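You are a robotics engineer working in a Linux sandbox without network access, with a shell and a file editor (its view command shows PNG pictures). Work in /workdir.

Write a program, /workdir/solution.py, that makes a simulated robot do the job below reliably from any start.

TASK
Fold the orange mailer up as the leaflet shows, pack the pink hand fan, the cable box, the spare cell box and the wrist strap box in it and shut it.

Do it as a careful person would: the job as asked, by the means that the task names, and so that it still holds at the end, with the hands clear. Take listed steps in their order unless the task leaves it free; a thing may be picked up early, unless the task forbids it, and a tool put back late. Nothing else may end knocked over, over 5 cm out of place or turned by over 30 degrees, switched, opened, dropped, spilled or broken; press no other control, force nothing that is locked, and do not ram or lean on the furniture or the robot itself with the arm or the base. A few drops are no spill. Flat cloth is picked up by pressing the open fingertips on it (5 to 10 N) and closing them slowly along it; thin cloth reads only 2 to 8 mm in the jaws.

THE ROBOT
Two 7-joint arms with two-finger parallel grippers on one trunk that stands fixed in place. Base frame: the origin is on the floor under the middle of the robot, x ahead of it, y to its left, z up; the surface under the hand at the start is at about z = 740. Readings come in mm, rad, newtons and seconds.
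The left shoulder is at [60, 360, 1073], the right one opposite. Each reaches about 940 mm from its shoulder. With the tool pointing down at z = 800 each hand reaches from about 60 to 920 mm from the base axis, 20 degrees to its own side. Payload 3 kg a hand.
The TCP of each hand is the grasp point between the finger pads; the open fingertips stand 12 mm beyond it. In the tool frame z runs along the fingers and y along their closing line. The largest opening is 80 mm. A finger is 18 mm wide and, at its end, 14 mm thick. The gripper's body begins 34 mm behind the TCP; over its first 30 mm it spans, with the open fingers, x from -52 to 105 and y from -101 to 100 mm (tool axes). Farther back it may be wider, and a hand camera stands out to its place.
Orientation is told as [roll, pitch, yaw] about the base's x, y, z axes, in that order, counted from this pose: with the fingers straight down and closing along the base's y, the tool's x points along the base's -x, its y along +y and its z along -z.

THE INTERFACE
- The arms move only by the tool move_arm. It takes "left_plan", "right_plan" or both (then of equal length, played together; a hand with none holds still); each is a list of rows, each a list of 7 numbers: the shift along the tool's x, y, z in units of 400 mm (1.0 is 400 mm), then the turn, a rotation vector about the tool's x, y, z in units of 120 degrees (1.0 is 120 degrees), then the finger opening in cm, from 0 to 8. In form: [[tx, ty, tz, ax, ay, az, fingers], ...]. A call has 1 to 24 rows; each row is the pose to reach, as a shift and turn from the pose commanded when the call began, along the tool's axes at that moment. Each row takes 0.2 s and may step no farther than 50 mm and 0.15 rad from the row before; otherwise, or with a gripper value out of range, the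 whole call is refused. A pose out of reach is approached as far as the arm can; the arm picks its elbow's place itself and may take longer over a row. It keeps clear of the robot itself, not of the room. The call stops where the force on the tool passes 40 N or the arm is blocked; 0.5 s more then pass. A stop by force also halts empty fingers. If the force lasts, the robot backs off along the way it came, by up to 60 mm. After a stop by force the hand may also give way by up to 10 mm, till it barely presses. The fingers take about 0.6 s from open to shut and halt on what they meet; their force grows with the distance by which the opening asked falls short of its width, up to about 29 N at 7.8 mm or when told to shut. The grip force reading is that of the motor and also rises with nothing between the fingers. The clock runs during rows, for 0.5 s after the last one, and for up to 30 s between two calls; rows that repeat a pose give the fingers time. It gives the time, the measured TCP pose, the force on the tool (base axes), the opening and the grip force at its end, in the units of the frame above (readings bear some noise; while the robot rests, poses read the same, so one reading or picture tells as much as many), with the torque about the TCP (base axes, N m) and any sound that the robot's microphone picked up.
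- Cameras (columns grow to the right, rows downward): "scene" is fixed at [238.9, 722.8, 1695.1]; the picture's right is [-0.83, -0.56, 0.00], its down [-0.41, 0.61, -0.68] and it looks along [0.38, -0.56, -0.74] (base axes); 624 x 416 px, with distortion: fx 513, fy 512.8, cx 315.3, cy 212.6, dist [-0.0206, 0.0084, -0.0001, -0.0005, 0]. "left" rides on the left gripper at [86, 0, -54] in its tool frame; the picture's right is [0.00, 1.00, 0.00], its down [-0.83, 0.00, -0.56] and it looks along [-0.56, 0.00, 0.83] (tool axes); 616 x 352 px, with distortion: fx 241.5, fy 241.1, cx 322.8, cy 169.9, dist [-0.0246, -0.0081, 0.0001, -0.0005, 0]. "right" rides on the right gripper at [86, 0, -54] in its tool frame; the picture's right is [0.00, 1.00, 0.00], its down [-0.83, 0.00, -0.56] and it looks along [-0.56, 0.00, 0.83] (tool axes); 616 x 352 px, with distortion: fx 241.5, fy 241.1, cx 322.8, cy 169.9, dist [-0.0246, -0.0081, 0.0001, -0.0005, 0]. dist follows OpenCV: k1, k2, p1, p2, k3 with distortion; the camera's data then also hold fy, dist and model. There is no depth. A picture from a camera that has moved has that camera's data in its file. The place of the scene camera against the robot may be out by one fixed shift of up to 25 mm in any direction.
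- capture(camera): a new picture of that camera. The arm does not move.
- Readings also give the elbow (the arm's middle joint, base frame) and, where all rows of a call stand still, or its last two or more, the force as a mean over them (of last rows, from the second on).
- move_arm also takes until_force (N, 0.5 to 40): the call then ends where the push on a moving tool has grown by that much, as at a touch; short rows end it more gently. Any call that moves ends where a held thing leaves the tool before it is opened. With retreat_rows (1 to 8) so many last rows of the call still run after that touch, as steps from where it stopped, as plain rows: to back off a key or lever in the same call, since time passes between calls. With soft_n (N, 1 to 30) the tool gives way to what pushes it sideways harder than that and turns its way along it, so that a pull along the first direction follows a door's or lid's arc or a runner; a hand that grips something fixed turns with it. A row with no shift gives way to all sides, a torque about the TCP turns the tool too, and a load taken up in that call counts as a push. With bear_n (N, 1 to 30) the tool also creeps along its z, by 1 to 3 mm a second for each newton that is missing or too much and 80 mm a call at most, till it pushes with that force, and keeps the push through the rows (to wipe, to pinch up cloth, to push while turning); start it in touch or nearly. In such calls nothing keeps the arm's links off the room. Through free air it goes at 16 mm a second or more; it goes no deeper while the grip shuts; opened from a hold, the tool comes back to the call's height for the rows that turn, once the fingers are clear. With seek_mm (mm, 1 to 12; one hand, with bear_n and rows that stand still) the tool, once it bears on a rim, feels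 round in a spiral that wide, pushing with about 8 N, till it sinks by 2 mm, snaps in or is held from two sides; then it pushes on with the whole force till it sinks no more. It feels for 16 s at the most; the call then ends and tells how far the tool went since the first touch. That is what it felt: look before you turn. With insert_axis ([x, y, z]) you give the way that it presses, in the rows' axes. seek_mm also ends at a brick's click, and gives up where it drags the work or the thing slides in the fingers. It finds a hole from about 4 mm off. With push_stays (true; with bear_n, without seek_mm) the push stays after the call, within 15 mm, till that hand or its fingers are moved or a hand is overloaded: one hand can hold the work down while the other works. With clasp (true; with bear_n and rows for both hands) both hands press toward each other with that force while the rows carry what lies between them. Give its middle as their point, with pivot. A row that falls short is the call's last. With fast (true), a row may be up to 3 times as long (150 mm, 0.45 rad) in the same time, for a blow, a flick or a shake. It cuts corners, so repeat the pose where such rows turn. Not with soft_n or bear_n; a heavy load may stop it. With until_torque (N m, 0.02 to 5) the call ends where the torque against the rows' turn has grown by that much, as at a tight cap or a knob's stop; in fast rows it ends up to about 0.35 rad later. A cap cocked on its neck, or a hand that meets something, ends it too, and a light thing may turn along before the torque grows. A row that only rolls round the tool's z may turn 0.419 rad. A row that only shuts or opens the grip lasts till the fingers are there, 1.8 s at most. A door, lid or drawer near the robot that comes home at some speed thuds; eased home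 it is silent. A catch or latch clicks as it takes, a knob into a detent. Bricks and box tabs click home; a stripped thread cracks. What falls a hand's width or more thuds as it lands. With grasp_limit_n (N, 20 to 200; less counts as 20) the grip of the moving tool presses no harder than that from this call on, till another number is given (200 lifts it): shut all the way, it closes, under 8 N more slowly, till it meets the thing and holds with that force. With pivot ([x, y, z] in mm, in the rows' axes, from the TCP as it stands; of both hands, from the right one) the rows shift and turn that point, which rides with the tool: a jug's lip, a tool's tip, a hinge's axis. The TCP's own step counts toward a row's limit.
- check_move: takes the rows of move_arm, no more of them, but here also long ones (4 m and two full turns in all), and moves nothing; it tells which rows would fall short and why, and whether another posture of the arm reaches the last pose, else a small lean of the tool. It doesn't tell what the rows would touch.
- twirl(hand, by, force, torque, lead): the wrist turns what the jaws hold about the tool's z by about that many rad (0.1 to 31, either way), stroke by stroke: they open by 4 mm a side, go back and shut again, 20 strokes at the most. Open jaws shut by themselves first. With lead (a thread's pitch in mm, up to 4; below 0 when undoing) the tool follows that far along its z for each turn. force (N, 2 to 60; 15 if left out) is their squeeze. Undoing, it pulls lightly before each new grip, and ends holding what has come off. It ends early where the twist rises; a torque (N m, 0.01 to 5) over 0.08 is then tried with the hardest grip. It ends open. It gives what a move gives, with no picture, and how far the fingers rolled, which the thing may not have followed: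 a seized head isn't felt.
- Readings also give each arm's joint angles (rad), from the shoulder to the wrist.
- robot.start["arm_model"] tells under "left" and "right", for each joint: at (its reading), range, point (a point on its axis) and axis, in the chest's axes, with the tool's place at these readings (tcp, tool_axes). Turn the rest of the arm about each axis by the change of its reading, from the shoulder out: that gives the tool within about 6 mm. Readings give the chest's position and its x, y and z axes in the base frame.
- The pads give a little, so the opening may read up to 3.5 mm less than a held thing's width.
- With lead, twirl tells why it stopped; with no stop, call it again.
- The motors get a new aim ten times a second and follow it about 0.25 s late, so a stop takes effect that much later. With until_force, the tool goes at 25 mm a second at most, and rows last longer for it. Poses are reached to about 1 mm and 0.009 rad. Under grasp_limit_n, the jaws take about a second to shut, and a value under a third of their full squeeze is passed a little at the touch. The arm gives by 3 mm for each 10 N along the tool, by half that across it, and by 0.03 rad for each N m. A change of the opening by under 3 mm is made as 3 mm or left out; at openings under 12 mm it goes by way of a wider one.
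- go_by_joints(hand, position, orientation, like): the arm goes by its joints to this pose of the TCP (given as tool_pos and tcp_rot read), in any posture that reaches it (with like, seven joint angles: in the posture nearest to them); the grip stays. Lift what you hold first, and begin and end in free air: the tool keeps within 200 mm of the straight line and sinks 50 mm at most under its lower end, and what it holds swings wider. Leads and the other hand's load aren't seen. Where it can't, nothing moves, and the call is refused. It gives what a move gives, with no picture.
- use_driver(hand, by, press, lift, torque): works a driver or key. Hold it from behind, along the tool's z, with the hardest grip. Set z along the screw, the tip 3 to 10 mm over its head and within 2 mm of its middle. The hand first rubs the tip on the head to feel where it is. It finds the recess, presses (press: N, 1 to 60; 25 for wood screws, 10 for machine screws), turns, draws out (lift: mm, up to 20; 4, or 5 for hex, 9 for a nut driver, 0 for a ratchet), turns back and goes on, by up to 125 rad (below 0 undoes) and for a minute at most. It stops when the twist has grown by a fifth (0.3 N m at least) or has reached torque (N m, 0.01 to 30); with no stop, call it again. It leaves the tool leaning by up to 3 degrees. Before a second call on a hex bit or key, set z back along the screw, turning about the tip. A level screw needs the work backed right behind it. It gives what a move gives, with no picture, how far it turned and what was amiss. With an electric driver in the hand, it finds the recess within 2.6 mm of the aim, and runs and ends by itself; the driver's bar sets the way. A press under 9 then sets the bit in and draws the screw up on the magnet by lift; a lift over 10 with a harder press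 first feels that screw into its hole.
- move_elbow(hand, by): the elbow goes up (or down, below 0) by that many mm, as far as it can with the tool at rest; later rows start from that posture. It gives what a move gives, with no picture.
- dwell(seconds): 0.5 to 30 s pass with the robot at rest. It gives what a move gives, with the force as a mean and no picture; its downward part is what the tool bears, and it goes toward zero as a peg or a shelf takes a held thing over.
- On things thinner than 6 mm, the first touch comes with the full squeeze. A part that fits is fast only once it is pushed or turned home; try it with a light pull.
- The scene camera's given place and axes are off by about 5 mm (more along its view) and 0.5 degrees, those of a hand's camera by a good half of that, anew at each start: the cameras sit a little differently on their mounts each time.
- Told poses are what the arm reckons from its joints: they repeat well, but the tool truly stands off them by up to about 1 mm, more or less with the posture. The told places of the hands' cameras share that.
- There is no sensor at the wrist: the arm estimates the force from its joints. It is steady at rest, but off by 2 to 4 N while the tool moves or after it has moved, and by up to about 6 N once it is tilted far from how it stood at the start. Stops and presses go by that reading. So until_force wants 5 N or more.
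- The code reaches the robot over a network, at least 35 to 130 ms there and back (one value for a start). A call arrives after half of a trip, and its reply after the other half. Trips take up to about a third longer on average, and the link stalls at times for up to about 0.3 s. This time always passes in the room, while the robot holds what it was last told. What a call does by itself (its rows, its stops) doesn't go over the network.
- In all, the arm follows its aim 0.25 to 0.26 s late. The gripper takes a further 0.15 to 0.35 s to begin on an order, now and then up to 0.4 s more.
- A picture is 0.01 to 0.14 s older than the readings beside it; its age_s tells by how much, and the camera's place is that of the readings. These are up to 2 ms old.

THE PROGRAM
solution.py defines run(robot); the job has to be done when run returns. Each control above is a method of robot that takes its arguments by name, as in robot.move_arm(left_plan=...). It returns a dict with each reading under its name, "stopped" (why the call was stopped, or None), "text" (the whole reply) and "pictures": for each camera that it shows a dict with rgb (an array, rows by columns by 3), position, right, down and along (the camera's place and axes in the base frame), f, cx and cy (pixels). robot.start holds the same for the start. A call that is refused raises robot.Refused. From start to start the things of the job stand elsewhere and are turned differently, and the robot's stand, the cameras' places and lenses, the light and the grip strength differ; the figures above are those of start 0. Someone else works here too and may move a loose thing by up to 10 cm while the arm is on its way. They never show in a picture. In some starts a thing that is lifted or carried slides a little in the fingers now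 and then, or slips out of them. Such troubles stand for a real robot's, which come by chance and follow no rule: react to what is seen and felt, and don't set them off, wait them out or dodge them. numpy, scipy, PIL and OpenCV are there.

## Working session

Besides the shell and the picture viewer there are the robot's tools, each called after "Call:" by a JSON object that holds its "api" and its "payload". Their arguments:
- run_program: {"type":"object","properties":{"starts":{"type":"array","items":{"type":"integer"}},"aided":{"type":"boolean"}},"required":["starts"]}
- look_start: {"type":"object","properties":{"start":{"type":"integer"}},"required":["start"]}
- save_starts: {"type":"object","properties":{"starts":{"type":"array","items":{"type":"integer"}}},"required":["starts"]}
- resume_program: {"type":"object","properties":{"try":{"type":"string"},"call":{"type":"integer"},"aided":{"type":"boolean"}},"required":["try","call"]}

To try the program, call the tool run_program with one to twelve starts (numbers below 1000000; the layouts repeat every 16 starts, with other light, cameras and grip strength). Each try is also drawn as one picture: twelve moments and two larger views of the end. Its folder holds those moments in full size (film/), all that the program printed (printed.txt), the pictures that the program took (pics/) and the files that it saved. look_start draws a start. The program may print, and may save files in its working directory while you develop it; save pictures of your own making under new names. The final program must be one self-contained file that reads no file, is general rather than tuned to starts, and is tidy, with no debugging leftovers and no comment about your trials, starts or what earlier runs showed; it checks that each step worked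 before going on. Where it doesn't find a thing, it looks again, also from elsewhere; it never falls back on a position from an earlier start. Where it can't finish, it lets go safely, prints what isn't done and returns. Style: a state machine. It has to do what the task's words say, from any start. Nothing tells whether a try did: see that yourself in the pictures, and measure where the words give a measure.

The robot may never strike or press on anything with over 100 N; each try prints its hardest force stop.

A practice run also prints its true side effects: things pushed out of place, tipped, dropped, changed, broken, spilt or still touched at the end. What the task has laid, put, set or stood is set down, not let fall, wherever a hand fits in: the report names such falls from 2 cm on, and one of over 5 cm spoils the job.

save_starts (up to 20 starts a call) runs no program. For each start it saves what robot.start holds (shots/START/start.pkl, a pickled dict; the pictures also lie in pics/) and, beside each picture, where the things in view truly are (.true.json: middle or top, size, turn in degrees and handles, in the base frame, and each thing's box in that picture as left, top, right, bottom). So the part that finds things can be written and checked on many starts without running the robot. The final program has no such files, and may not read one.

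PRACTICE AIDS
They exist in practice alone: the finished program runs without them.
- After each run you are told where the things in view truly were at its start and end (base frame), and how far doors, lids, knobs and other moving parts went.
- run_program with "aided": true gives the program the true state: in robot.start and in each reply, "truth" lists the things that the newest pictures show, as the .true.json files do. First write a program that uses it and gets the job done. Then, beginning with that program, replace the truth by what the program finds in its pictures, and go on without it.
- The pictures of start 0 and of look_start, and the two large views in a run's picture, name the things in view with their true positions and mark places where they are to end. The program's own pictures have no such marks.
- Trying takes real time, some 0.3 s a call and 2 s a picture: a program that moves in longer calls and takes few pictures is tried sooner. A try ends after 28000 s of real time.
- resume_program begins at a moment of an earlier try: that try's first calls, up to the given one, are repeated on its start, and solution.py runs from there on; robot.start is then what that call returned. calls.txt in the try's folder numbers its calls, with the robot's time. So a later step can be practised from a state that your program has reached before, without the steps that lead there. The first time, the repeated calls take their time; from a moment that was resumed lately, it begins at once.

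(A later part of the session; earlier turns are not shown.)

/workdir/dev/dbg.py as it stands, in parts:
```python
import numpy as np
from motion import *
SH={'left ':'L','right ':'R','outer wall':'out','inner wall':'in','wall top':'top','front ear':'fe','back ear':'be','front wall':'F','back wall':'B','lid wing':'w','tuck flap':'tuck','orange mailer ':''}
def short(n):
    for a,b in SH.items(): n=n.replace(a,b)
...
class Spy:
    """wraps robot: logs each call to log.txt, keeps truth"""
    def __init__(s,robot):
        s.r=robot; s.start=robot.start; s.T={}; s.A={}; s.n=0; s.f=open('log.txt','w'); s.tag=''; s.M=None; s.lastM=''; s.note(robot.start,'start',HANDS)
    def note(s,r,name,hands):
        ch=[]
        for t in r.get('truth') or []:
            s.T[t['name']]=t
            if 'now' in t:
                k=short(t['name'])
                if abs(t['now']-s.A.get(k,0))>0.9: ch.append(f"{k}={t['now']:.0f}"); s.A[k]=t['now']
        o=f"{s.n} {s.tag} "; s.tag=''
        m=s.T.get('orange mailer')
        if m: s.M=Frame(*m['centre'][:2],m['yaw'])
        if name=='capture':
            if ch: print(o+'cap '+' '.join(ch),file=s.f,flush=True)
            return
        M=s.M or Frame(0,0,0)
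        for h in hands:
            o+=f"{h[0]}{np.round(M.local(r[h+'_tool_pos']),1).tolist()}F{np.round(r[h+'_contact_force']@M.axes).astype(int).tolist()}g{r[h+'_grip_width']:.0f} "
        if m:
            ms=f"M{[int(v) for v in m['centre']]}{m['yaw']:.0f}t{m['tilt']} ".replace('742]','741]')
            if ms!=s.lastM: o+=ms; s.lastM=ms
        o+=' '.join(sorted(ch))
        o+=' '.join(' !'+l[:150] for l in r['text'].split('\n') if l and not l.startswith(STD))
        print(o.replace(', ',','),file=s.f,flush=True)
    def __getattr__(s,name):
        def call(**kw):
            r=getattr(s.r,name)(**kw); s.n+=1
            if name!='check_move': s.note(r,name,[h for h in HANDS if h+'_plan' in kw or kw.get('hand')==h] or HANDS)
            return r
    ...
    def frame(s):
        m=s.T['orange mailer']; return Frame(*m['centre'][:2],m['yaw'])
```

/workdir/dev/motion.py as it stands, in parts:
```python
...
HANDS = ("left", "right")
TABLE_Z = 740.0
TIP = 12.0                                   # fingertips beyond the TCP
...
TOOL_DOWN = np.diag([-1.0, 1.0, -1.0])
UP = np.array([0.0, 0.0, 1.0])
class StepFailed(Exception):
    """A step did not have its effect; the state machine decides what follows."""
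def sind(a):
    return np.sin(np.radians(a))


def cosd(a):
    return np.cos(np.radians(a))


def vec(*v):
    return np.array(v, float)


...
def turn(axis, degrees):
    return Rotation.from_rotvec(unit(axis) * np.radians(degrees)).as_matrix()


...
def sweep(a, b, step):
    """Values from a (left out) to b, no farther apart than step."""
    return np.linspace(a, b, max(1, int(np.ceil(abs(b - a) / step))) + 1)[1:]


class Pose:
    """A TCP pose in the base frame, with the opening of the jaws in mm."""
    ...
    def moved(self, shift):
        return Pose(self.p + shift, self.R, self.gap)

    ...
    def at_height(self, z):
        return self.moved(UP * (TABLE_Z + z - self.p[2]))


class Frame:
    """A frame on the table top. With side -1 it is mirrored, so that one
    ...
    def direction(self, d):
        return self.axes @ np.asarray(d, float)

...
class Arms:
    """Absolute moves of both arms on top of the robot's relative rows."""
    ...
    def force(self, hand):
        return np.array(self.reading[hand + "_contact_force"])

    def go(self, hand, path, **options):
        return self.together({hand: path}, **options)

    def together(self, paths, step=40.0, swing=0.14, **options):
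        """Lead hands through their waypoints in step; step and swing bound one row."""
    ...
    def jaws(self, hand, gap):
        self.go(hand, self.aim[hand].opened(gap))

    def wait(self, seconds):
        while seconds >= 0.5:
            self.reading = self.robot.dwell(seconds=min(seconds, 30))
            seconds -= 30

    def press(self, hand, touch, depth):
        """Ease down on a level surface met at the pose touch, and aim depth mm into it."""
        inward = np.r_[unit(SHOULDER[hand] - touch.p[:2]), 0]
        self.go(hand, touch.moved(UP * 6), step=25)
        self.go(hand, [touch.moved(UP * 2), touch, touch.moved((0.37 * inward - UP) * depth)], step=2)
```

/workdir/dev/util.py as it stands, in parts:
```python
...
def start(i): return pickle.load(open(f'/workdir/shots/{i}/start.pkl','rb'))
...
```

View /workdir/v/a.png

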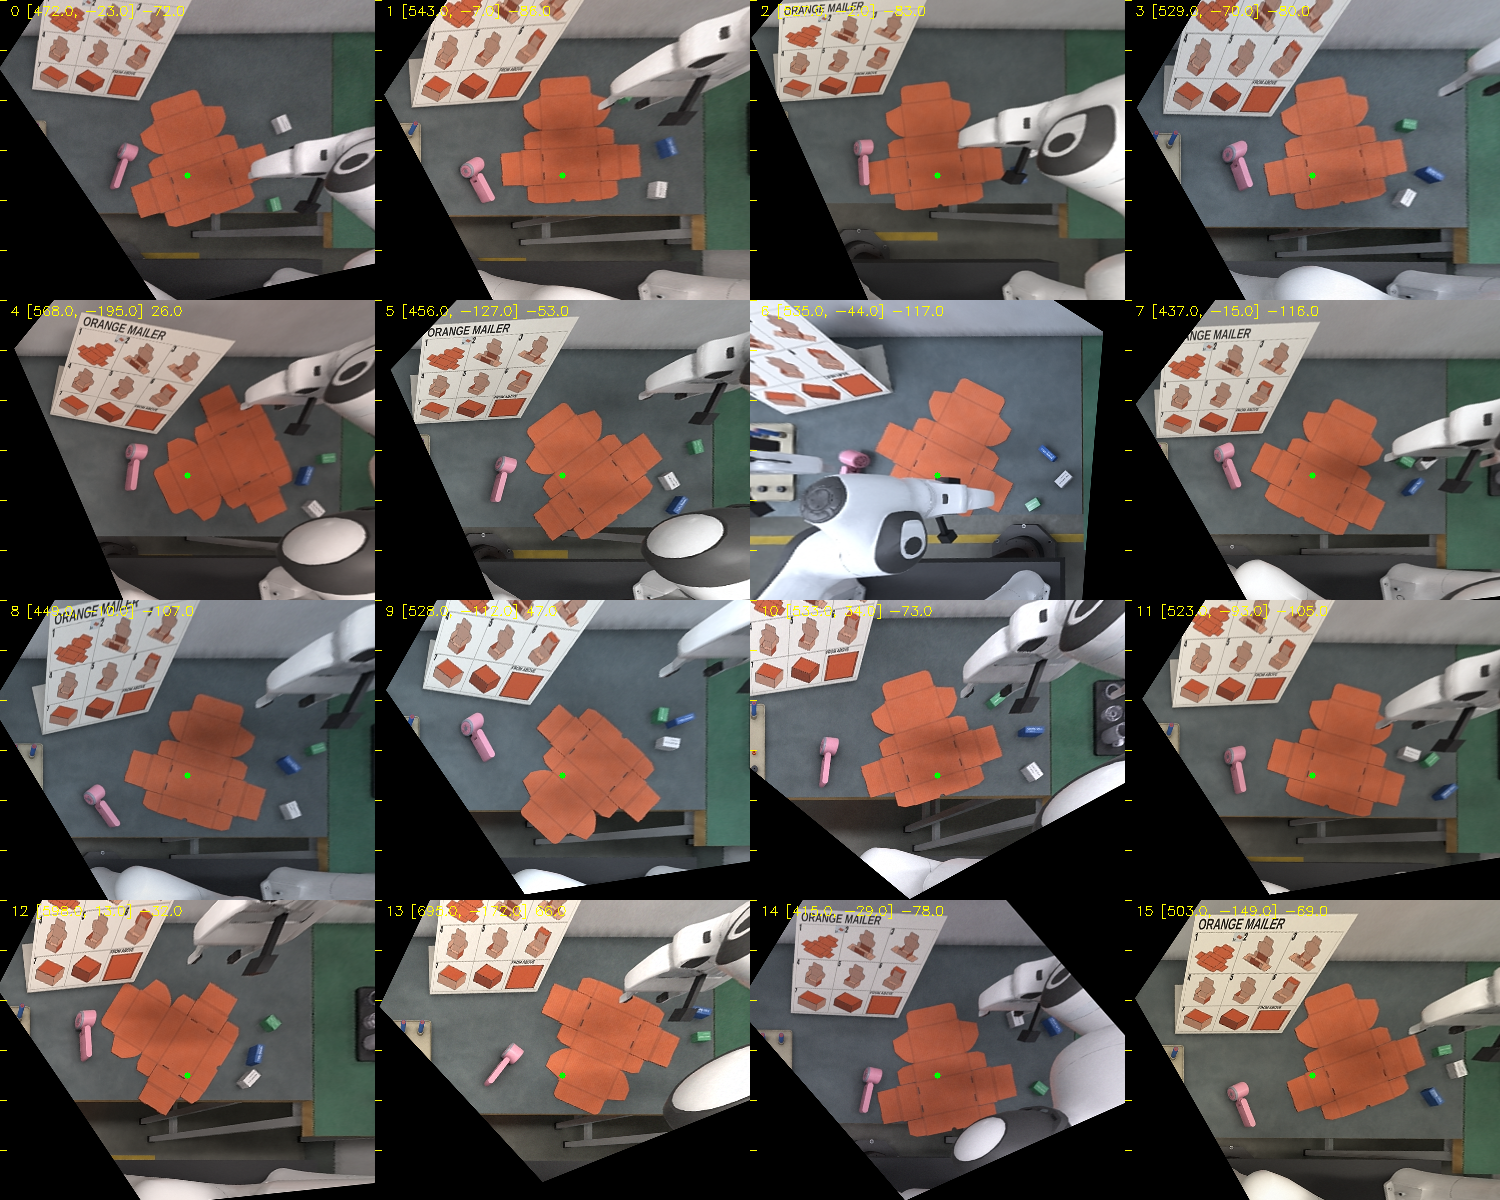

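```bash
cd /workdir; ls runs/013_start10; cut -c1-160 runs/013_start10/printed.txt | head -40; cut -c1-170 runs/013_start10/log.txt | head -50
```

```text
calls.txt
film
film.png
pics
printed.txt
solution.py
 l:[-84.6,-94.9,60.9] F[-2.1,-0.7,-0.6] M[534,35,742],-73,t0 F=73 Lfe=-6 Rfe=-6
135 l:[-84.8,13.2,59.1] F[-0.3,-3.9,1.0] M[534,35,742],-73,t0 F=134 Lfe=-6 Rfe=-6
dwell l:[-84.7,13.3,59.3] F[-0.8,-3.2,1.2] M[534,35,742],-73,t0 F=133 Lfe=-6 Rfe=-6
rel l:[-84.8,-61.3,66.2] F[-2.7,0.5,1.5] M[534,35,742],-73,t0 F=75 Lfe=-6 Rfe=-6
140 l:[-84.5,16.5,55.4] F[-2.7,-4.4,3.3] M[534,35,741],-73,t0 F=138 Lfe=-7 Rfe=-7
rel l:[-84.9,-61.4,66.3] F[-0.8,0.6,-0.1] M[534,35,742],-73,t0 F=76 Lfe=-6 Rfe=-6
140 l:[-84.5,16.6,55.3] F[-2.6,-4.5,4.7] M[534,35,741],-73,t0 F=138 Lfe=-7 Rfe=-7
rel l:[-84.1,-60.8,65.8] F[-1.8,0.5,0.1] M[534,35,742],-73,t0 F=77 Lfe=-6 Rfe=-6
150 l:[-84.1,21.6,49.2] F[-0.6,-8.7,12.1] M[534,35,741],-73,t0 F=145 Lfe=-20 Rfe=-20
rel l:[-84.6,-60.7,66.6] F[-0.9,1.3,0.6] M[534,35,742],-73,t0 F=80 Lfe=-8 Rfe=-8
160 l:[-84.0,25.5,43.4] F[-6.0,-11.3,22.9] M[534,35,741],-73,t0 F=151 Lfe=-37 Rfe=-37
rel l:[-84.4,-61.3,65.6] F[-2.0,1.7,1.2] M[534,35,742],-73,t0 F=84 Lfe=-25 Rfe=-25
168 l:[-84.1,30.0,33.5] F[-4.8,-8.7,18.7] M[534,35,741],-73,t0 F=161 Lfe=-76 Rfe=-76
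rel l:[-84.0,-61.0,66.3] F[-0.3,-1.0,-1.0] M[534,35,742],-73,t0 F=88 Lfe=-37 Rfe=-37
168 l:[-84.1,30.2,33.5] F[-3.3,-9.1,17.4] M[534,35,741],-73,t0 F=161 Lfe=-77 Rfe=-77
dwell l:[-84.0,30.6,33.4] F[-2.9,-8.5,17.3] M[535,35,741],-74,t0 F=161 Lfe=-78 Rfe=-78
rel l:[-84.6,-61.0,66.4] F[-1.8,0.2,1.8] M[535,35,742],-74,t0 F=96 Lfe=-45 Rfe=-45cut: runs/013_start10/log.txt: No such file or directory
```

```bash
cd /workdir; cat > dev/shape.py <<'E'
import numpy as np, itertools
# tool-frame boxes (lo,hi)
def parts(gap):
    g=gap/2
    return {'f+':((-9,g,-10),(9,g+16,12)),'f-':((-9,-g-16,-10),(9,-g,12)),'F+':((-10,g,-34),(10,g+26,-10)),'F-':((-10,-g-26,-34),(10,-g,-10)),
     'body':((-22,-101,-60),(22,101,-34)),'Body':((-31,-101,-105),(31,101,-60)),'block':((-52,-18,-85),(-30,18,-45)),'cam':((75,-16,-77),(105,16,-47)),'stalk':((30,-8,-85),(75,8,-60)),
     'wrist':((-48,-48,-290),(48,48,-105)),'pilot':((-28,-100,-155),(28,100,-125))}
def pts(lo,hi):
    ax=[np.linspace(a,b,max(2,int((b-a)/14)+2)) for a,b in zip(lo,hi)]
    P=np.array(list(itertools.product(*ax))); on=((P==lo)|(P==hi)).sum(1)
    return P[on>=2]
_c={}
def cloud(gap):
    gap=int(round(gap/5)*5)
    if gap not in _c:
        L=[(n,pts(np.array(a,float),np.array(b,float))) for n,(a,b) in parts(gap).items()]
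        _c[gap]=(np.vstack([p for _,p in L]),np.concatenate([[n]*len(p) for n,p in L]))
    return _c[gap]
def sdf(P,lo,hi):
    d=np.maximum(np.asarray(lo)-P,P-np.asarray(hi))
    return np.linalg.norm(np.maximum(d,0),axis=-1)+np.minimum(d.max(-1),0)
def between(a,b):
    best=(1e9,'')
    if np.linalg.norm(a.p-b.p)>450: return best
    for u,v,f in ((a,b,0),(b,a,1)):
        P,N=cloud(u.gap); Q=(P@u.R.T+u.p-v.p)@v.R
        for n,(lo,hi) in parts(v.gap).items():
            d=sdf(Q,lo,hi); i=d.argmin()
            if d[i]<best[0]: best=(d[i],f"{n}/{N[i]}" if f else f"{N[i]}/{n}")
    return best
def lowest(a):
    P,N=cloud(a.gap); z=(P@a.R.T+a.p)[:,2]-740; z[np.char.startswith(N,'f')|np.char.startswith(N,'F')]=1e3
    return z.min(),N[z.argmin()]
E
python3 - <<'E'
s=open('/workdir/dev/dbg.py').read()
s=s.replace("from motion import *\n","from motion import *\nimport shape\n")
s=s.replace("s.lastM=''; s.note","s.lastM=''; s.warn=''; s.quiet=False; s.last=robot.start; s.note")
s=s.replace("        o+=' '.join(sorted(ch))\n","""        o+=' '.join(sorted(ch))+s.warn; s.warn=''
        for h in hands:
            for i,q in enumerate(r[h+'_joint angles']):
                lo,hi=LIM[i]
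                if min(q-lo,hi-q)<0.12: o+=f' {h[0]}J{i+1}={q:.2f}'
""")
s=s.replace("            r=getattr(s.r,name)(**kw); s.n+=1\n","""            if name=='move_arm': s.clear(kw)
            r=getattr(s.r,name)(**kw); s.n+=1
            if 'left_tool_pos' in r: s.last=r
""")
s+='''    def clear(s,kw):
        n=len(kw.get('left_plan') or kw.get('right_plan')); best=(1e9,''); low=(1e9,'')
        for i in sorted(set(list(range(0,n,2))+[n-1])):
            P={}
            for h in HANDS:
                R=Rotation.from_euler('xyz',s.last[h+'_tcp_rot']).as_matrix()@TOOL_DOWN; p=np.array(s.last[h+'_tool_pos']); g=s.last[h+'_grip_width']
                if h+'_plan' in kw:
                    w=np.array(kw[h+'_plan'][i]); p=p+R@w[:3]*400; R=R@Rotation.from_rotvec(w[3:6]*np.radians(120)).as_matrix(); g=w[6]*10
                    low=min(low,shape.lowest(Pose(p,R,g)))
                P[h]=Pose(p,R,g)
            best=min(best,shape.between(P['left'],P['right']))
        if best[0]<15: s.warn+=f' HH{best[0]:.0f}:{best[1]}'
        if low[0]<12: s.warn+=f' LOW{low[0]:.0f}:{low[1]}'
'''
open('/workdir/dev/dbg.py','w').write(s)
import pickle
st=pickle.load(open('/workdir/shots/1/start.pkl','rb'))
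m=st['arm_model']['right']
print(type(m), m if not isinstance(m,dict) else {k:v for k,v in m.items()})
E
```

```text
<class 'dict'> {'at': [-0.02077, -0.18466, 0.00471, 2.33909, 0.00105, 0.98698, -0.01676], 'range': [[-2.86234, 2.86234], [-1.72788, 1.72788], [-2.86234, 2.86234], [0.10472, 3.03687], [-2.86234, 2.86234], [-0.57596, 3.12414], [-3.64774, 2.07694]], 'point': [[60.0, -360.0, 0.0], [60.0, -360.0, 0.0], [2.0, -358.8, 310.6], [83.1, -360.1, 325.8], [448.9, -366.2, 183.0], [448.9, -366.2, 183.0], [536.9, -367.6, 76.0]], 'axis': [[0.0, 0.0, 1.0], [0.0208, 0.9998, 0.0], [-0.1836, 0.0038, 0.983], [0.0162, 0.9999, -0.0009], [0.8343, -0.014, -0.5511], [0.0168, 0.9999, 0.0], [0.0001, 0.0, -1.0]], 'slides': [False, False, False, False, False, False, False], 'tcp': [536.9, -367.6, -24.0], 'tool_axes': [[-1.0, -0.0001, -0.0001], [-0.0001, 1.0, 0.0], [0.0001, 0.0, -1.0]]}
```

```bash
cd /workdir; sed -i "s/^STD=/LIM=[[-2.86,2.86],[-1.73,1.73],[-2.86,2.86],[0.105,3.037],[-2.86,2.86],[-0.576,3.124],[-3.648,2.077]]\nSTD=/" dev/dbg.py
cp dev/fold.py dev/fold_old.py
cat > dev/fold.py <<'E'
from motion import *
DOWN = vec(0, 0, -1)
CARD = 3.0


class Rake:
    """Both fingers side by side, swinging a panel about its crease with their flanks."""

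    def __init__(self, frame, crease, inward, length, camera=-1, gap=50):
        self.frame, self.crease, self.inward = frame, vec(*crease, 0), vec(*inward, 0)
        self.length, self.camera, self.gap = length, camera, gap

    def pose(self, u, z, lean=0.0, skew=0.0, roll=0.0):
        """The leading edge of the tips lies u inside the crease and z over the table."""
        Q = turn(UP, skew) @ turn(self.inward, -roll) @ turn(np.cross(self.inward, UP), lean)
        ahead = Q @ self.inward
        return self.frame.pose(self.crease + self.inward * u + UP * z - 9 * ahead, Q @ DOWN, self.camera * ahead, self.gap)

    def at(self, angle, lean, depth, push=0.0):
        """The pose that holds the panel at this angle, the tips depth mm past its free edge."""
        out, inner = vec(-cosd(angle), sind(angle)), vec(sind(angle), cosd(angle))
        edge = vec(0, CARD / 2) + out * self.length - inner * CARD / 2
        slope = min(lean, 90 - angle)
        return self.pose(*(edge + depth * vec(sind(slope), -cosd(slope)) + push * vec(cosd(lean), sind(lean))), lean)


def walk_under(arms, hand, rake, push):
    """Get the fingertips lower than the cut edge of a flat panel: one finger lifts the
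    edge a little by friction, the other steps in beside it. Returns the shift felt."""
    inward, u = rake.frame.direction(rake.inward), -rake.length
    arms.go(hand, rake.pose(u - 10, 6, skew=3), step=25)
    idle = arms.force(hand)
    arms.go(hand, [rake.pose(u - 10, z, skew=3) for z in (2, -2)], step=1.2)
    level = arms.pose(hand).p[2] + 0.4
    z = floor = level - TABLE_Z - TIP
    arms.go(hand, [rake.pose(u - 10, z, skew=3), rake.pose(u - 1, z, skew=3)], step=2.5)
    u -= 1
    for _ in range(7):
        lack = push + (arms.force(hand) - idle) @ inward
        z -= arms.pose(hand).p[2] - level
        if lack < 1.0:
            break
        u += min(3.0, lack / 1.8)
        arms.go(hand, rake.pose(u, z, skew=3), step=1.5)
    else:
        raise StepFailed("the fingers found no edge to push on")
    felt = (arms.pose(hand).p - rake.pose(-rake.length - 1.3, 0).p) @ inward
    arms.go(hand, [rake.pose(u, z + 3.7, 0, 3, 5.5), rake.pose(u + 2, z + 3.7, 0, 0, 5.5),
                   rake.pose(u + 0.5, z + 3.7, 0, -3, 5.5), rake.pose(u + 3, z + 7.5, 12, -3),
                   rake.pose(u + 4.5, z + 7.5, 14)], step=2)
    return inward * felt + UP * floor
E
cat > solution.py <<'E'
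import sys
sys.path.insert(0,'/workdir/dev')
from dbg import *
from fold import *
def run(robot):
    spy=Spy(robot); arms=Arms(spy); F=spy.frame()
    try:
        hold=F.pose((-15,38,3+9*sind(32)),(0,-sind(32),-cosd(32)),(0,-1,0),80)
        K=Rake(F,(5,-69),(0,1),75); h='right'
        arms.together({'left':hold.moved(UP*40),'right':K.pose(-85,40,skew=3)})
        arms.press('left',hold,10)
        off=walk_under(arms,h,K,9); print(off)
        def at(a): return K.at(a,np.interp(a,[10,28,100,140],[14,35,35,40]),np.interp(a,[10,40],[6,14]),np.interp(a,[10,30],[3.5,2])).moved(off)
        for a0,a1 in ((10,20),(20,35),(35,60),(60,128)):
            arms.go(h,[at(a) for a in sweep(a0,a1,4)])
        for t in (0,15,15,30,60,120):
            arms.wait(t)
            spy.tag='rel%d'%t; arms.go(h,[at(a) for a in sweep(128,60,10)])
            arms.go(h,[at(a) for a in sweep(60,128,10)])
        arms.go(h,[at(a) for a in sweep(128,60,10)])
        arms.together({k:arms.aim[k].moved(UP*80) for k in HANDS})
    except StepFailed as e: print(e)
E
```

```text
(no output)
```

Call:
{"api": "run_program", "payload": {"starts": [1], "aided": true}}

```text
start 1: the program ran to its end; ended at 299 s after 35 calls; force stops 0; side effects: none; picture: runs/016_start1/film.png
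truly, at the start (base frame, mm): orange mailer middle [543.0, -7.0, 741.0], turned -86.0 degrees; pink hand fan middle [473.0, 368.0, 765.0], turned 31.0 degrees; orange mailer inside top [547.0, -7.0, 743.0], turned -86.0 degrees; cable box middle [439.0, -328.0, 750.0], turned -8.0 degrees; spare cell box middle [602.0, -362.0, 752.0], turned 18.0 degrees; wrist strap box middle [810.0, -205.0, 749.0], turned 50.0 degrees; orange mailer left outer wall middle [534.0, 144.0, 741.0], turned to 0.0 degrees (shut 90.0, open 0.0); orange mailer left back ear middle [639.0, 141.0, 741.0], turned to 0.0 degrees (shut 90.0, open 0.0); orange mailer left wall top middle [531.0, 185.0, 741.0], turned to 0.0 degrees (shut 90.0, open 0.0); orange mailer left inner wall middle [529.0, 225.0, 741.0], turned to 0.0 degrees (shut 90.0, open 0.0); orange mailer left front ear middle [429.0, 128.0, 741.0], turned to -0.0 degrees (shut 90.0, open 0.0); orange mailer left lid wing middle [747.0, 136.0, 741.0], turned to 0.0 degrees (shut 90.0, open 0.0); orange mailer back wall middle [649.0, 0.0, 741.0], turned to -0.0 degrees (shut 90.0, open 0.0); orange mailer front wall middle [437.0, -13.0, 741.0], turned to 0.0 degrees (shut 90.0, open 0.0); orange mailer lid middle [754.0, 6.0, 741.0], turned to -0.0 degrees (shut 90.0, open 0.0); orange mailer right inner wall middle [557.0, -239.0, 741.0], turned to 0.0 degrees (shut 90.0, open 0.0)
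truly, at the end (base frame, mm): orange mailer middle [544.0, -7.0, 742.0], turned -86.0 degrees; pink hand fan middle [473.0, 368.0, 765.0], turned 31.0 degrees; orange mailer inside top [548.0, -6.0, 743.0], turned -86.0 degrees; cable box middle [439.0, -328.0, 750.0], turned -8.0 degrees; spare cell box middle [602.0, -362.0, 752.0], turned 18.0 degrees; wrist strap box middle [810.0, -205.0, 749.0], turned 50.0 degrees; orange mailer back wall middle [650.0, 0.0, 742.0], turned to -0.0 degrees (shut 90.0, open 0.0); orange mailer front wall middle [438.0, -13.0, 742.0], turned to 0.3 degrees (shut 90.0, open 0.0); orange mailer left outer wall middle [534.0, 144.0, 742.0], turned to 0.0 degrees (shut 90.0, open 0.0); orange mailer left back ear middle [640.0, 141.0, 742.0], turned to 0.0 degrees (shut 90.0, open 0.0); orange mailer right back ear middle [658.0, -141.0, 742.0], turned to 0.0 degrees (shut 90.0, open 0.0); orange mailer lid middle [755.0, 6.0, 741.0], turned to 0.0 degrees (shut 90.0, open 0.0); orange mailer right outer wall middle [553.0, -157.0, 742.0], turned to 0.0 degrees (shut 90.0, open 0.0); orange mailer right front ear middle [448.0, -154.0, 742.0], turned to -0.0 degrees (shut 90.0, open 0.0); orange mailer left wall top middle [532.0, 185.0, 742.0], turned to -0.0 degrees (shut 90.0, open 0.0); orange mailer left front ear middle [430.0, 128.0, 742.0], turned to -0.0 degrees (shut 90.0, open 0.0)
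truly, parts that move: orange mailer left outer wall turns from 90 (shut) to 0 (open) degrees: 0 at the start, 0 to 0 on the way, 0 at the end; orange mailer left back ear turns from 90 (shut) to 0 (open) degrees: 0 at the start, 0 to 0 on the way, 0 at the end; orange mailer left wall top turns from 90 (shut) to 0 (open) degrees: 0 at the start, 0 to 0 on the way, -0 at the end; orange mailer left inner wall turns from 90 (shut) to 0 (open) degrees: 0 at the start, 0 to 0 on the way, 0 at the end; orange mailer left front ear turns from 90 (shut) to 0 (open) degrees: -0 at the start, -0 to -0 on the way, -0 at the end; orange mailer left lid wing turns from 90 (shut) to 0 (open) degrees: 0 at the start, 0 to 0 on the way, 0 at the end; orange mailer back wall turns from 90 (shut) to 0 (open) degrees: -0 at the start, -0 to -0 on the way, -0 at the end; orange mailer front wall turns from 90 (shut) to 0 (open) degrees: 0 at the start, 0 to 0.4 on the way, 0.3 at the end
[0.02983925 0.00208656 0.8       ]
```

```bash
cd /workdir; dev/l
```

```text
runs/016_start1
0  l[-157.9,50.9,236.3]F[0,0,0]g80 r[359.0,-31.1,309.0]F[0,0,0]g80 M[543,-7,741]-86t0 
1  l[-14.6,44.8,57.7]F[0,0,2]g80 r[5.8,-163.1,51.4]F[1,1,0]g50 
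2  l[-15.0,45.0,24.4]F[1,1,2]g80 
3  l[-15.1,44.7,17.7]F[-1,0,20]g80 
4  r[5.9,-163.6,17.7]F[-1,0,0]g50 
5  r[5.5,-163.5,12.4]F[-2,-1,6]g50 
6  r[5.8,-154.9,13.1]F[-1,-2,-1]g50 
7  r[5.7,-154.3,12.7]F[0,-8,1]g50 
8  r[5.0,-150.6,17.7]F[-2,-1,-1]g50 M[544,-7,741]-86t0 
9  r[5.2,-147.7,27.7]F[-2,-1,-1]g50 
10  r[5.4,-138.2,40.0]F[-2,-1,-3]g50 
11  r[5.1,-114.6,60.4]F[-1,0,-2]g50 
12  r[5.0,-46.9,56.8]F[-2,-1,-2]g50 
13 rel0 r[5.3,-114.0,60.5]F[-2,0,0]g50 
14  r[5.1,-46.4,56.1]F[-2,-1,-2]g50 
15  l[-15.2,44.7,17.9]F[-1,3,20]g80 r[5.4,-46.7,56.1]F[-2,-1,-2]g50 
16 rel15 r[5.7,-114.1,60.5]F[-2,1,-2]g50 
17  r[6.4,-45.6,56.4]F[-2,0,-1]g50 
18  l[-15.2,44.6,17.9]F[-1,3,20]g80 r[6.3,-45.9,56.6]F[-2,0,-1]g50 
19 rel15 r[5.4,-114.2,60.4]F[-1,1,0]g50 
20  r[5.0,-47.0,56.2]F[-2,-1,-1]g50 
21  l[-15.2,44.5,17.9]F[-1,2,19]g80 r[5.0,-47.3,56.4]F[-2,0,-1]g50 
22 rel30 r[5.6,-114.2,60.9]F[-1,0,-1]g50 
23  r[5.5,-47.2,56.2]F[-1,0,-1]g50 
24  l[-15.2,44.5,17.9]F[-1,2,20]g80 r[5.5,-47.4,56.3]F[-1,-1,-1]g50 
25  l[-15.2,44.5,17.9]F[-1,2,20]g80 r[5.5,-47.4,56.3]F[-1,-1,-2]g50 
26 rel60 r[5.3,-114.1,60.5]F[-2,0,-1]g50 
27  r[5.3,-46.7,56.3]F[-2,-2,-2]g50 
28  l[-15.2,44.4,17.9]F[-1,2,20]g80 r[5.1,-47.0,56.4]F[-2,-2,-2]g50 
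29  l[-15.2,44.4,17.9]F[-1,1,20]g80 r[5.1,-47.0,56.4]F[-2,-2,-2]g50 
30  l[-15.2,44.3,17.9]F[-1,1,20]g80 r[5.1,-47.0,56.4]F[-2,-2,-2]g50 
31  l[-15.2,44.3,17.9]F[-2,1,20]g80 r[5.1,-47.0,56.4]F[-2,-2,-2]g50 
32 rel120 r[5.3,-114.8,60.8]F[-2,1,-2]g50 
33  r[5.2,-46.8,56.8]F[-1,-2,-1]g50 
34  r[5.6,-114.3,60.4]F[-1,-1,0]g50 
35  l[-17.8,40.4,87.5]F[-1,1,0]g80 r[5.0,-114.0,140.3]F[-1,0,-2]g50 
```

```bash
cd /workdir; cat > solution.py <<'E'
import sys
sys.path.insert(0,'/workdir/dev')
from dbg import *
from fold import *
def engage(arms,hand,rake,push,lean,skew=3,clear=0.4):
    inward, u = rake.frame.direction(rake.inward), -rake.length
    P=lambda u,z: rake.pose(u,z+18*sind(max(lean,0)),lean,skew)
    arms.go(hand, P(u - 10, 6), step=25)
    idle = arms.force(hand)
    arms.go(hand, [P(u - 10, z) for z in (2, -2)], step=1.2)
    level = arms.pose(hand).p[2] + clear
    z = level-P(0,0).p[2]
    arms.go(hand, [P(u - 10, z), P(u - 1, z)], step=2.5)
    u -= 1
    for _ in range(7):
        lack = push + (arms.force(hand) - idle) @ inward
        z -= arms.pose(hand).p[2] - level
        if lack < 1.0: break
        u += min(3.0, lack / 2.5)
        arms.go(hand, P(u, z), step=1.5)
    return u,z+18*sind(max(lean,0)),idle
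def run(robot):
    spy=Spy(robot); arms=Arms(spy); F=spy.frame(); out=open('out.txt','w')
    try:
        hold=F.pose((-15,38,3+9*sind(32)),(0,-sind(32),-cosd(32)),(0,-1,0),80)
        K=Rake(F,(5,-69),(0,1),75); h='right'
        arms.together({'left':hold.moved(UP*40),'right':K.pose(-85,40,skew=3)})
        arms.press('left',hold,12)
        for P,lean,single in ((8,0,0),(12,0,0),(12,3,0),(8,0,1),(12,0,1),(12,3,1),(12,0,2),(12,3,2)):
            F=spy.frame(); K=Rake(F,(5,-69),(0,1),75)
            u,z,idle=engage(arms,h,K,P,lean)
            def st(): return f" {spy.T['orange mailer front wall']['now']:.1f}/{-(arms.force(h)-idle)@F.direction((0,1,0)):.0f}N/z{arms.pose(h).p[2]-752:.1f}"
            o=f"P{P} lean{lean} m{single}:"+st()
            if single==0: seq=[[K.pose(u,z+39*sind(r),lean,3,r)] for r in (2,4,6,9,12)]
            else:
                seq=[K.pose(u, z + 3.7, lean, 3, 5.5), K.pose(u + 2, z + 3.7, lean, 0, 5.5),K.pose(u + 0.5, z + 3.7, lean, -3, 5.5), K.pose(u + 3, z + 7.5, 12, -3),K.pose(u + 4.5, z + 7.5, 14)]
                seq=[[s] for s in seq] if single==1 else [seq]
            for s in seq: arms.go(h,s,step=2); o+=st()
            print(o,file=out,flush=True)
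            arms.go(h,K.pose(-90,10,0,3),step=8)
    except StepFailed as e: print(e)
E
```

```text
(no output)
```

Call:
{"api": "run_program", "payload": {"starts": [1], "aided": true}}

```text
start 1: the program ran to its end; ended at 111 s after 85 calls; force stops 0; side effects: sample box is still touched; picture: runs/017_start1/film.png
truly, at the start (base frame, mm): orange mailer middle [543.0, -7.0, 741.0], turned -86.0 degrees; pink hand fan middle [473.0, 368.0, 765.0], turned 31.0 degrees; orange mailer inside top [547.0, -7.0, 743.0], turned -86.0 degrees; cable box middle [439.0, -328.0, 750.0], turned -8.0 degrees; spare cell box middle [602.0, -362.0, 752.0], turned 18.0 degrees; wrist strap box middle [810.0, -205.0, 749.0], turned 50.0 degrees; orange mailer left outer wall middle [534.0, 144.0, 741.0], turned to 0.0 degrees (shut 90.0, open 0.0); orange mailer left back ear middle [639.0, 141.0, 741.0], turned to 0.0 degrees (shut 90.0, open 0.0); orange mailer left wall top middle [531.0, 185.0, 741.0], turned to 0.0 degrees (shut 90.0, open 0.0); orange mailer left inner wall middle [529.0, 225.0, 741.0], turned to 0.0 degrees (shut 90.0, open 0.0); orange mailer left front ear middle [429.0, 128.0, 741.0], turned to -0.0 degrees (shut 90.0, open 0.0); orange mailer left lid wing middle [747.0, 136.0, 741.0], turned to 0.0 degrees (shut 90.0, open 0.0); orange mailer back wall middle [649.0, 0.0, 741.0], turned to -0.0 degrees (shut 90.0, open 0.0); orange mailer front wall middle [437.0, -13.0, 741.0], turned to 0.0 degrees (shut 90.0, open 0.0); orange mailer lid middle [754.0, 6.0, 741.0], turned to -0.0 degrees (shut 90.0, open 0.0); orange mailer right inner wall middle [557.0, -239.0, 741.0], turned to 0.0 degrees (shut 90.0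, open 0.0)
truly, at the end (base frame, mm): orange mailer middle [550.0, -6.0, 741.0], turned -86.0 degrees; pink hand fan middle [473.0, 368.0, 765.0], turned 31.0 degrees; orange mailer inside top [553.0, -6.0, 743.0], turned -86.0 degrees; spare cell box middle [602.0, -362.0, 752.0], turned 18.0 degrees; wrist strap box middle [810.0, -205.0, 749.0], turned 50.0 degrees; orange mailer front wall middle [443.0, -14.0, 742.0], turned to 0.1 degrees (shut 90.0, open 0.0); orange mailer back wall middle [656.0, 1.0, 742.0], turned to 0.0 degrees (shut 90.0, open 0.0); orange mailer left back ear middle [644.0, 142.0, 742.0], turned to 0.0 degrees (shut 90.0, open 0.0); orange mailer left outer wall middle [539.0, 144.0, 742.0], turned to 0.0 degrees (shut 90.0, open 0.0); orange mailer right front ear middle [455.0, -155.0, 742.0], turned to -0.0 degrees (shut 90.0, open 0.0); orange mailer left front ear middle [435.0, 127.0, 742.0], turned to -0.0 degrees (shut 90.0, open 0.0); orange mailer right back ear middle [664.0, -140.0, 742.0], turned to 0.0 degrees (shut 90.0, open 0.0); orange mailer lid middle [760.0, 9.0, 742.0], turned to -0.0 degrees (shut 90.0, open 0.0); orange mailer right outer wall middle [560.0, -157.0, 742.0], turned to 0.0 degrees (shut 90.0, open 0.0); orange mailer left wall top middle [536.0, 185.0, 742.0], turned to 0.0 degrees (shut 90.0, open 0.0); orange mailer left lid wing middle [752.0, 139.0, 742.0], turned to 0.0 degrees (shut 90.0, open 0.0)
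truly, parts that move: orange mailer left outer wall turns from 90 (shut) to 0 (open) degrees: 0 at the start, 0 to 0 on the way, 0 at the end; orange mailer left back ear turns from 90 (shut) to 0 (open) degrees: 0 at the start, 0 to 0 on the way, 0 at the end; orange mailer left wall top turns from 90 (shut) to 0 (open) degrees: 0 at the start, 0 to 0 on the way, 0 at the end; orange mailer left inner wall turns from 90 (shut) to 0 (open) degrees: 0 at the start, 0 to 0 on the way, 0 at the end; orange mailer left front ear turns from 90 (shut) to 0 (open) degrees: -0 at the start, -0 to -0 on the way, -0 at the end; orange mailer left lid wing turns from 90 (shut) to 0 (open) degrees: 0 at the start, 0 to 0 on the way, 0 at the end; orange mailer back wall turns from 90 (shut) to 0 (open) degrees: -0 at the start, -0 to -0 on the way, 0 at the end; orange mailer front wall turns from 90 (shut) to 0 (open) degrees: 0 at the start, 0 to 8.9 on the way, 0.1 at the end
```

```bash
cd /workdir; cat $(ls -d runs/*|tail -1)/out.txt
```

```text
P8 lean0 m0: -0.0/10N/z0.9 1.4/8N/z1.7 3.4/8N/z3.1 0.7/1N/z5.1 0.5/-0N/z6.6 0.5/-1N/z8.3
P12 lean0 m0: 0.2/13N/z0.6 2.1/9N/z1.6 4.2/9N/z3.3 6.1/9N/z4.4 8.9/9N/z6.2 -0.0/2N/z8.8
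P12 lean3 m0: -0.0/13N/z1.0 1.6/11N/z2.1 3.7/12N/z3.5 5.4/10N/z4.7 0.5/3N/z7.3 0.5/4N/z9.0
P8 lean0 m1: -0.0/8N/z1.0 4.4/9N/z4.5 4.2/11N/z4.0 2.4/9N/z4.2 6.6/10N/z4.7 7.0/13N/z4.9
P12 lean0 m1: 0.1/12N/z0.6 4.2/10N/z4.1 4.0/11N/z4.2 3.8/10N/z3.9 7.6/10N/z5.2 7.1/11N/z4.4
P12 lean3 m1: 0.4/12N/z1.1 5.3/11N/z4.4 3.1/11N/z4.8 2.9/11N/z4.6 8.1/13N/z6.5 8.3/14N/z6.4
P12 lean0 m2: 0.1/12N/z0.5 7.8/14N/z5.5
P12 lean3 m2: 0.0/12N/z0.6 7.8/16N/z6.4
```

```bash
cd /workdir
python3 - <<'E'
s=open('/workdir/dev/fold.py').read()
s=s.replace("lack / 1.8","lack / 2.2")
s=s.replace("    return inward * felt","    if (idle - arms.force(hand)) @ inward < 0.4 * push:\n        raise StepFailed(\"the edge slipped off the fingers\")\n    return inward * felt")
open('/workdir/dev/fold.py','w').write(s)
E
cat > solution.py <<'E'
import sys
sys.path.insert(0,'/workdir/dev')
from dbg import *
from fold import *
def run(robot):
    spy=Spy(robot); arms=Arms(spy); F=spy.frame()
    try:
        hold=F.pose((-15,38,3+9*sind(32)),(0,-sind(32),-cosd(32)),(0,-1,0),80)
        K=Rake(F,(5,-69),(0,1),75); h='right'
        arms.together({'left':hold.moved(UP*40),'right':K.pose(-85,40,skew=3)})
        arms.press('left',hold,12)
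        off=walk_under(arms,h,K,13); print(off)
        def at(a): return K.at(a,np.interp(a,[10,28,100,140],[14,35,35,40]),np.interp(a,[10,40],[6,14]),np.interp(a,[10,30],[5,2])).moved(off)
        for a0,a1 in ((10,20),(20,35),(35,60),(60,128)):
            arms.go(h,[at(a) for a in sweep(a0,a1,4)])
        for t in (0,15,15,30,60):
            arms.wait(t)
            spy.tag='rel%d'%t; arms.go(h,[at(a) for a in sweep(128,55,10)])
            arms.go(h,[at(a) for a in sweep(55,128,10)])
        arms.go(h,[at(a) for a in sweep(128,60,10)])
        arms.together({k:arms.aim[k].moved(UP*80) for k in HANDS})
    except StepFailed as e: print(e)
E
```

```text
(no output)
```

Call:
{"api": "run_program", "payload": {"starts": [1], "aided": true}}

```text
start 1: the program ran to its end; ended at 175 s after 30 calls; force stops 0; side effects: none; picture: runs/018_start1/film.png
truly, at the start (base frame, mm): orange mailer middle [543.0, -7.0, 741.0], turned -86.0 degrees; pink hand fan middle [473.0, 368.0, 765.0], turned 31.0 degrees; orange mailer inside top [547.0, -7.0, 743.0], turned -86.0 degrees; cable box middle [439.0, -328.0, 750.0], turned -8.0 degrees; spare cell box middle [602.0, -362.0, 752.0], turned 18.0 degrees; wrist strap box middle [810.0, -205.0, 749.0], turned 50.0 degrees; orange mailer left outer wall middle [534.0, 144.0, 741.0], turned to 0.0 degrees (shut 90.0, open 0.0); orange mailer left back ear middle [639.0, 141.0, 741.0], turned to 0.0 degrees (shut 90.0, open 0.0); orange mailer left wall top middle [531.0, 185.0, 741.0], turned to 0.0 degrees (shut 90.0, open 0.0); orange mailer left inner wall middle [529.0, 225.0, 741.0], turned to 0.0 degrees (shut 90.0, open 0.0); orange mailer left front ear middle [429.0, 128.0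, 741.0], turned to -0.0 degrees (shut 90.0, open 0.0); orange mailer left lid wing middle [747.0, 136.0, 741.0], turned to 0.0 degrees (shut 90.0, open 0.0); orange mailer back wall middle [649.0, 0.0, 741.0], turned to -0.0 degrees (shut 90.0, open 0.0); orange mailer front wall middle [437.0, -13.0, 741.0], turned to 0.0 degrees (shut 90.0, open 0.0); orange mailer lid middle [754.0, 6.0, 741.0], turned to -0.0 degrees (shut 90.0, open 0.0); orange mailer right inner wall middle [557.0, -239.0, 741.0], turned to 0.0 degrees (shut 90.0, open 0.0)
truly, at the end (base frame, mm): orange mailer middle [545.0, -7.0, 742.0], turned -86.0 degrees; pink hand fan middle [473.0, 368.0, 765.0], turned 31.0 degrees; orange mailer inside top [549.0, -6.0, 743.0], turned -86.0 degrees; cable box middle [439.0, -328.0, 750.0], turned -8.0 degrees; spare cell box middle [602.0, -362.0, 752.0], turned 18.0 degrees; wrist strap box middle [810.0, -205.0, 749.0], turned 50.0 degrees; orange mailer front wall middle [466.0, -12.0, 777.0], turned to 74.2 degrees (shut 90.0, open 0.0); orange mailer back wall middle [652.0, 1.0, 742.0], turned to 0.0 degrees (shut 90.0, open 0.0); orange mailer left outer wall middle [535.0, 144.0, 742.0], turned to 0.0 degrees (shut 90.0, open 0.0); orange mailer left back ear middle [640.0, 142.0, 742.0], turned to 0.0 degrees (shut 90.0, open 0.0); orange mailer right front ear middle [476.0, -153.0, 776.0], turned to 0.0 degrees (shut 90.0, open 0.0); orange mailer left front ear middle [457.0, 129.0, 776.0], turned to 0.0 degrees (shut 90.0, open 0.0); orange mailer right back ear middle [660.0, -140.0, 742.0], turned to 0.0 degrees (shut 90.0, open 0.0); orange mailer right outer wall middle [556.0, -157.0, 742.0], turned to -0.0 degrees (shut 90.0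, open 0.0); orange mailer lid middle [756.0, 8.0, 742.0], turned to -0.0 degrees (shut 90.0, open 0.0); orange mailer left wall top middle [532.0, 185.0, 742.0], turned to -0.0 degrees (shut 90.0, open 0.0)
truly, parts that move: orange mailer left outer wall turns from 90 (shut) to 0 (open) degrees: 0 at the start, 0 to 0 on the way, 0 at the end; orange mailer left back ear turns from 90 (shut) to 0 (open) degrees: 0 at the start, 0 to 0 on the way, 0 at the end; orange mailer left wall top turns from 90 (shut) to 0 (open) degrees: 0 at the start, 0 to 0 on the way, -0 at the end; orange mailer left inner wall turns from 90 (shut) to 0 (open) degrees: 0 at the start, 0 to 0 on the way, 0 at the end; orange mailer left front ear turns from 90 (shut) to 0 (open) degrees: -0 at the start, -0 to -0 on the way, 0 at the end; orange mailer left lid wing turns from 90 (shut) to 0 (open) degrees: 0 at the start, 0 to 0 on the way, 0 at the end; orange mailer back wall turns from 90 (shut) to 0 (open) degrees: -0 at the start, -0 to -0 on the way, 0 at the end; orange mailer front wall turns from 90 (shut) to 0 (open) degrees: 0 at the start, 0 to 126.1 on the way, 74.2 at the end
[0.42093421 0.02943459 0.8       ]
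```

```bash
cd /workdir; dev/l 26
```

```text
runs/018_start1
5  r[5.6,-163.2,12.4]F[0,-1,6]g50 
6  r[5.8,-154.8,13.3]F[-2,-2,0]g50 
7  r[5.8,-154.2,13.0]F[0,-8,4]g50 
8  r[5.8,-153.9,12.9]F[0,-14,6]g50 
9  r[5.6,-153.8,15.9]F[-2,-13,-2]g50 M[545,-7,741]-86t0 F=6
10  r[5.8,-152.3,26.4]F[0,-11,-3]g50 F=17
11  r[4.8,-141.4,39.6]F[-1,-8,-1]g50 M[546,-7,741]-86t0 F=34
12  r[5.8,-116.8,60.1]F[-2,-5,-5]g50 F=59
13  r[5.0,-48.7,57.6]F[-2,-4,1]g50 F=126
14 rel0 r[4.9,-120.7,57.6]F[-2,1,-2]g50 F=62
15  r[5.4,-48.9,57.3]F[-2,-3,1]g50 F=126
16  l[-15.3,44.9,17.7]F[0,4,21]g80 r[5.3,-47.8,57.0]F[-1,-3,1]g50 M[545,-7,741]-86t0 
17 rel15 r[5.7,-119.2,57.2]F[-2,1,0]g50 F=74
18  r[5.1,-47.6,56.9]F[-1,-2,0]g50 F=126
19  l[-15.3,44.8,17.7]F[0,4,21]g80 r[5.1,-47.7,56.9]F[-2,-2,-1]g50 
20 rel15 r[5.6,-119.9,57.6]F[-2,1,0]g50 F=74
21  r[5.0,-48.1,57.1]F[-2,-2,-1]g50 F=126
22  l[-15.3,44.8,17.7]F[0,3,21]g80 r[5.3,-48.2,57.2]F[-2,-2,0]g50 
23 rel30 r[5.3,-119.7,57.8]F[-1,0,-1]g50 F=74
24  r[5.3,-48.0,57.2]F[-3,-4,0]g50 F=126
25  l[-15.3,44.7,17.7]F[0,3,21]g80 r[5.5,-48.0,57.4]F[-3,-3,0]g50 
26  l[-15.3,44.7,17.7]F[0,3,21]g80 r[5.5,-48.0,57.4]F[-3,-3,0]g50 
27 rel60 r[5.5,-119.6,57.4]F[-2,0,-1]g50 F=74
28  r[5.1,-47.6,57.0]F[-2,-2,0]g50 F=126
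29  r[5.3,-114.9,60.8]F[0,1,0]g50 F=74
30  l[-17.5,38.6,85.7]F[-1,0,0]g80 r[5.4,-115.2,139.8]F[-2,-1,-2]g50 
```

```bash
cd /workdir
cat > solution.py <<'E'
import sys
sys.path.insert(0,'/workdir/dev')
from dbg import *
from fold import *
def run(robot):
    spy=Spy(robot); arms=Arms(spy); F=spy.frame()
    try:
        hold=F.pose((-15,38,3+9*sind(32)),(0,-sind(32),-cosd(32)),(0,-1,0),80)
        K=Rake(F,(5,-69),(0,1),75); h='right'
        arms.together({'left':hold.moved(UP*40),'right':K.pose(-85,40,skew=3)})
        arms.press('left',hold,12)
        off=walk_under(arms,h,K,13)
        def at(a): return K.at(a,np.interp(a,[10,28,100,140],[14,35,35,40]),np.interp(a,[10,40],[6,14]),np.interp(a,[10,30],[5,2])).moved(off)
        arms.go(h,[at(a) for a in sweep(10,60,5)]+[at(a) for a in sweep(60,146,8)])
        arms.wait(12)
        arms.go(h,[at(a) for a in sweep(146,70,10)])
        spy.tag='handle';F=spy.frame()
        def grip(F,g): return F.pose((0,-69,48),DOWN,(1,0,0),g)
        arms.together({'left':[hold.moved(UP*100),F.pose((-300,0,200),DOWN,(0,-1,0),80)],'right':[at(70).moved(UP*60),grip(F,50).moved(UP*60)]})
        arms.go(h,grip(F,50),step=20); arms.jaws(h,0)
        G=Frame(485,-20,-105)
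        arms.go(h,grip(G,0),step=12,swing=0.06)
        arms.jaws(h,40)
        F=spy.frame()
        K=Rake(F,(30,69),(0,-1),276,camera=1)
        hold=F.pose((-200,0,3),DOWN,(-1,0,0),80)
        hold0=F.pose((20,30,3+9*sind(15)),(0,sind(15),-cosd(15)),(0,-1,0),80)
        hold0=F.pose((20,55,3),DOWN,(0,-1,0),80)
        spy.tag='back'
        arms.go(h,[arms.aim[h].at_height(140),K.pose(-286,128,skew=3),K.pose(-286,40,skew=3)])
        arms.go('left',[hold0.moved(UP*110)])
        arms.press('left',hold0,9)
        off=walk_under(arms,h,K,7)
        def at(a): return K.at(a,np.interp(a,[2,10,60,120],[14,5,5,30]),np.interp(a,[2,40],[6,20]),np.interp(a,[2,20],[4,6])).moved(off)
        for a0,a1 in ((2,10),(10,25),(25,50)): arms.go(h,[at(a) for a in sweep(a0,a1,3)])
        arms.go('left',[hold0.moved(UP*100),hold.moved(UP*100)]); arms.press('left',hold,12)
        for a0,a1 in ((50,90),(90,120),(120,140),(140,150),(150,156),(156,162)): arms.go(h,[at(a) for a in sweep(a0,a1,5)])
        spy.capture(camera='scene')
        arms.wait(12)
        arms.go(h,[at(a) for a in sweep(162,75,8)])
        spy.capture(camera='scene')
    except StepFailed as e: print(e)
E
```

```text
(no output)
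```

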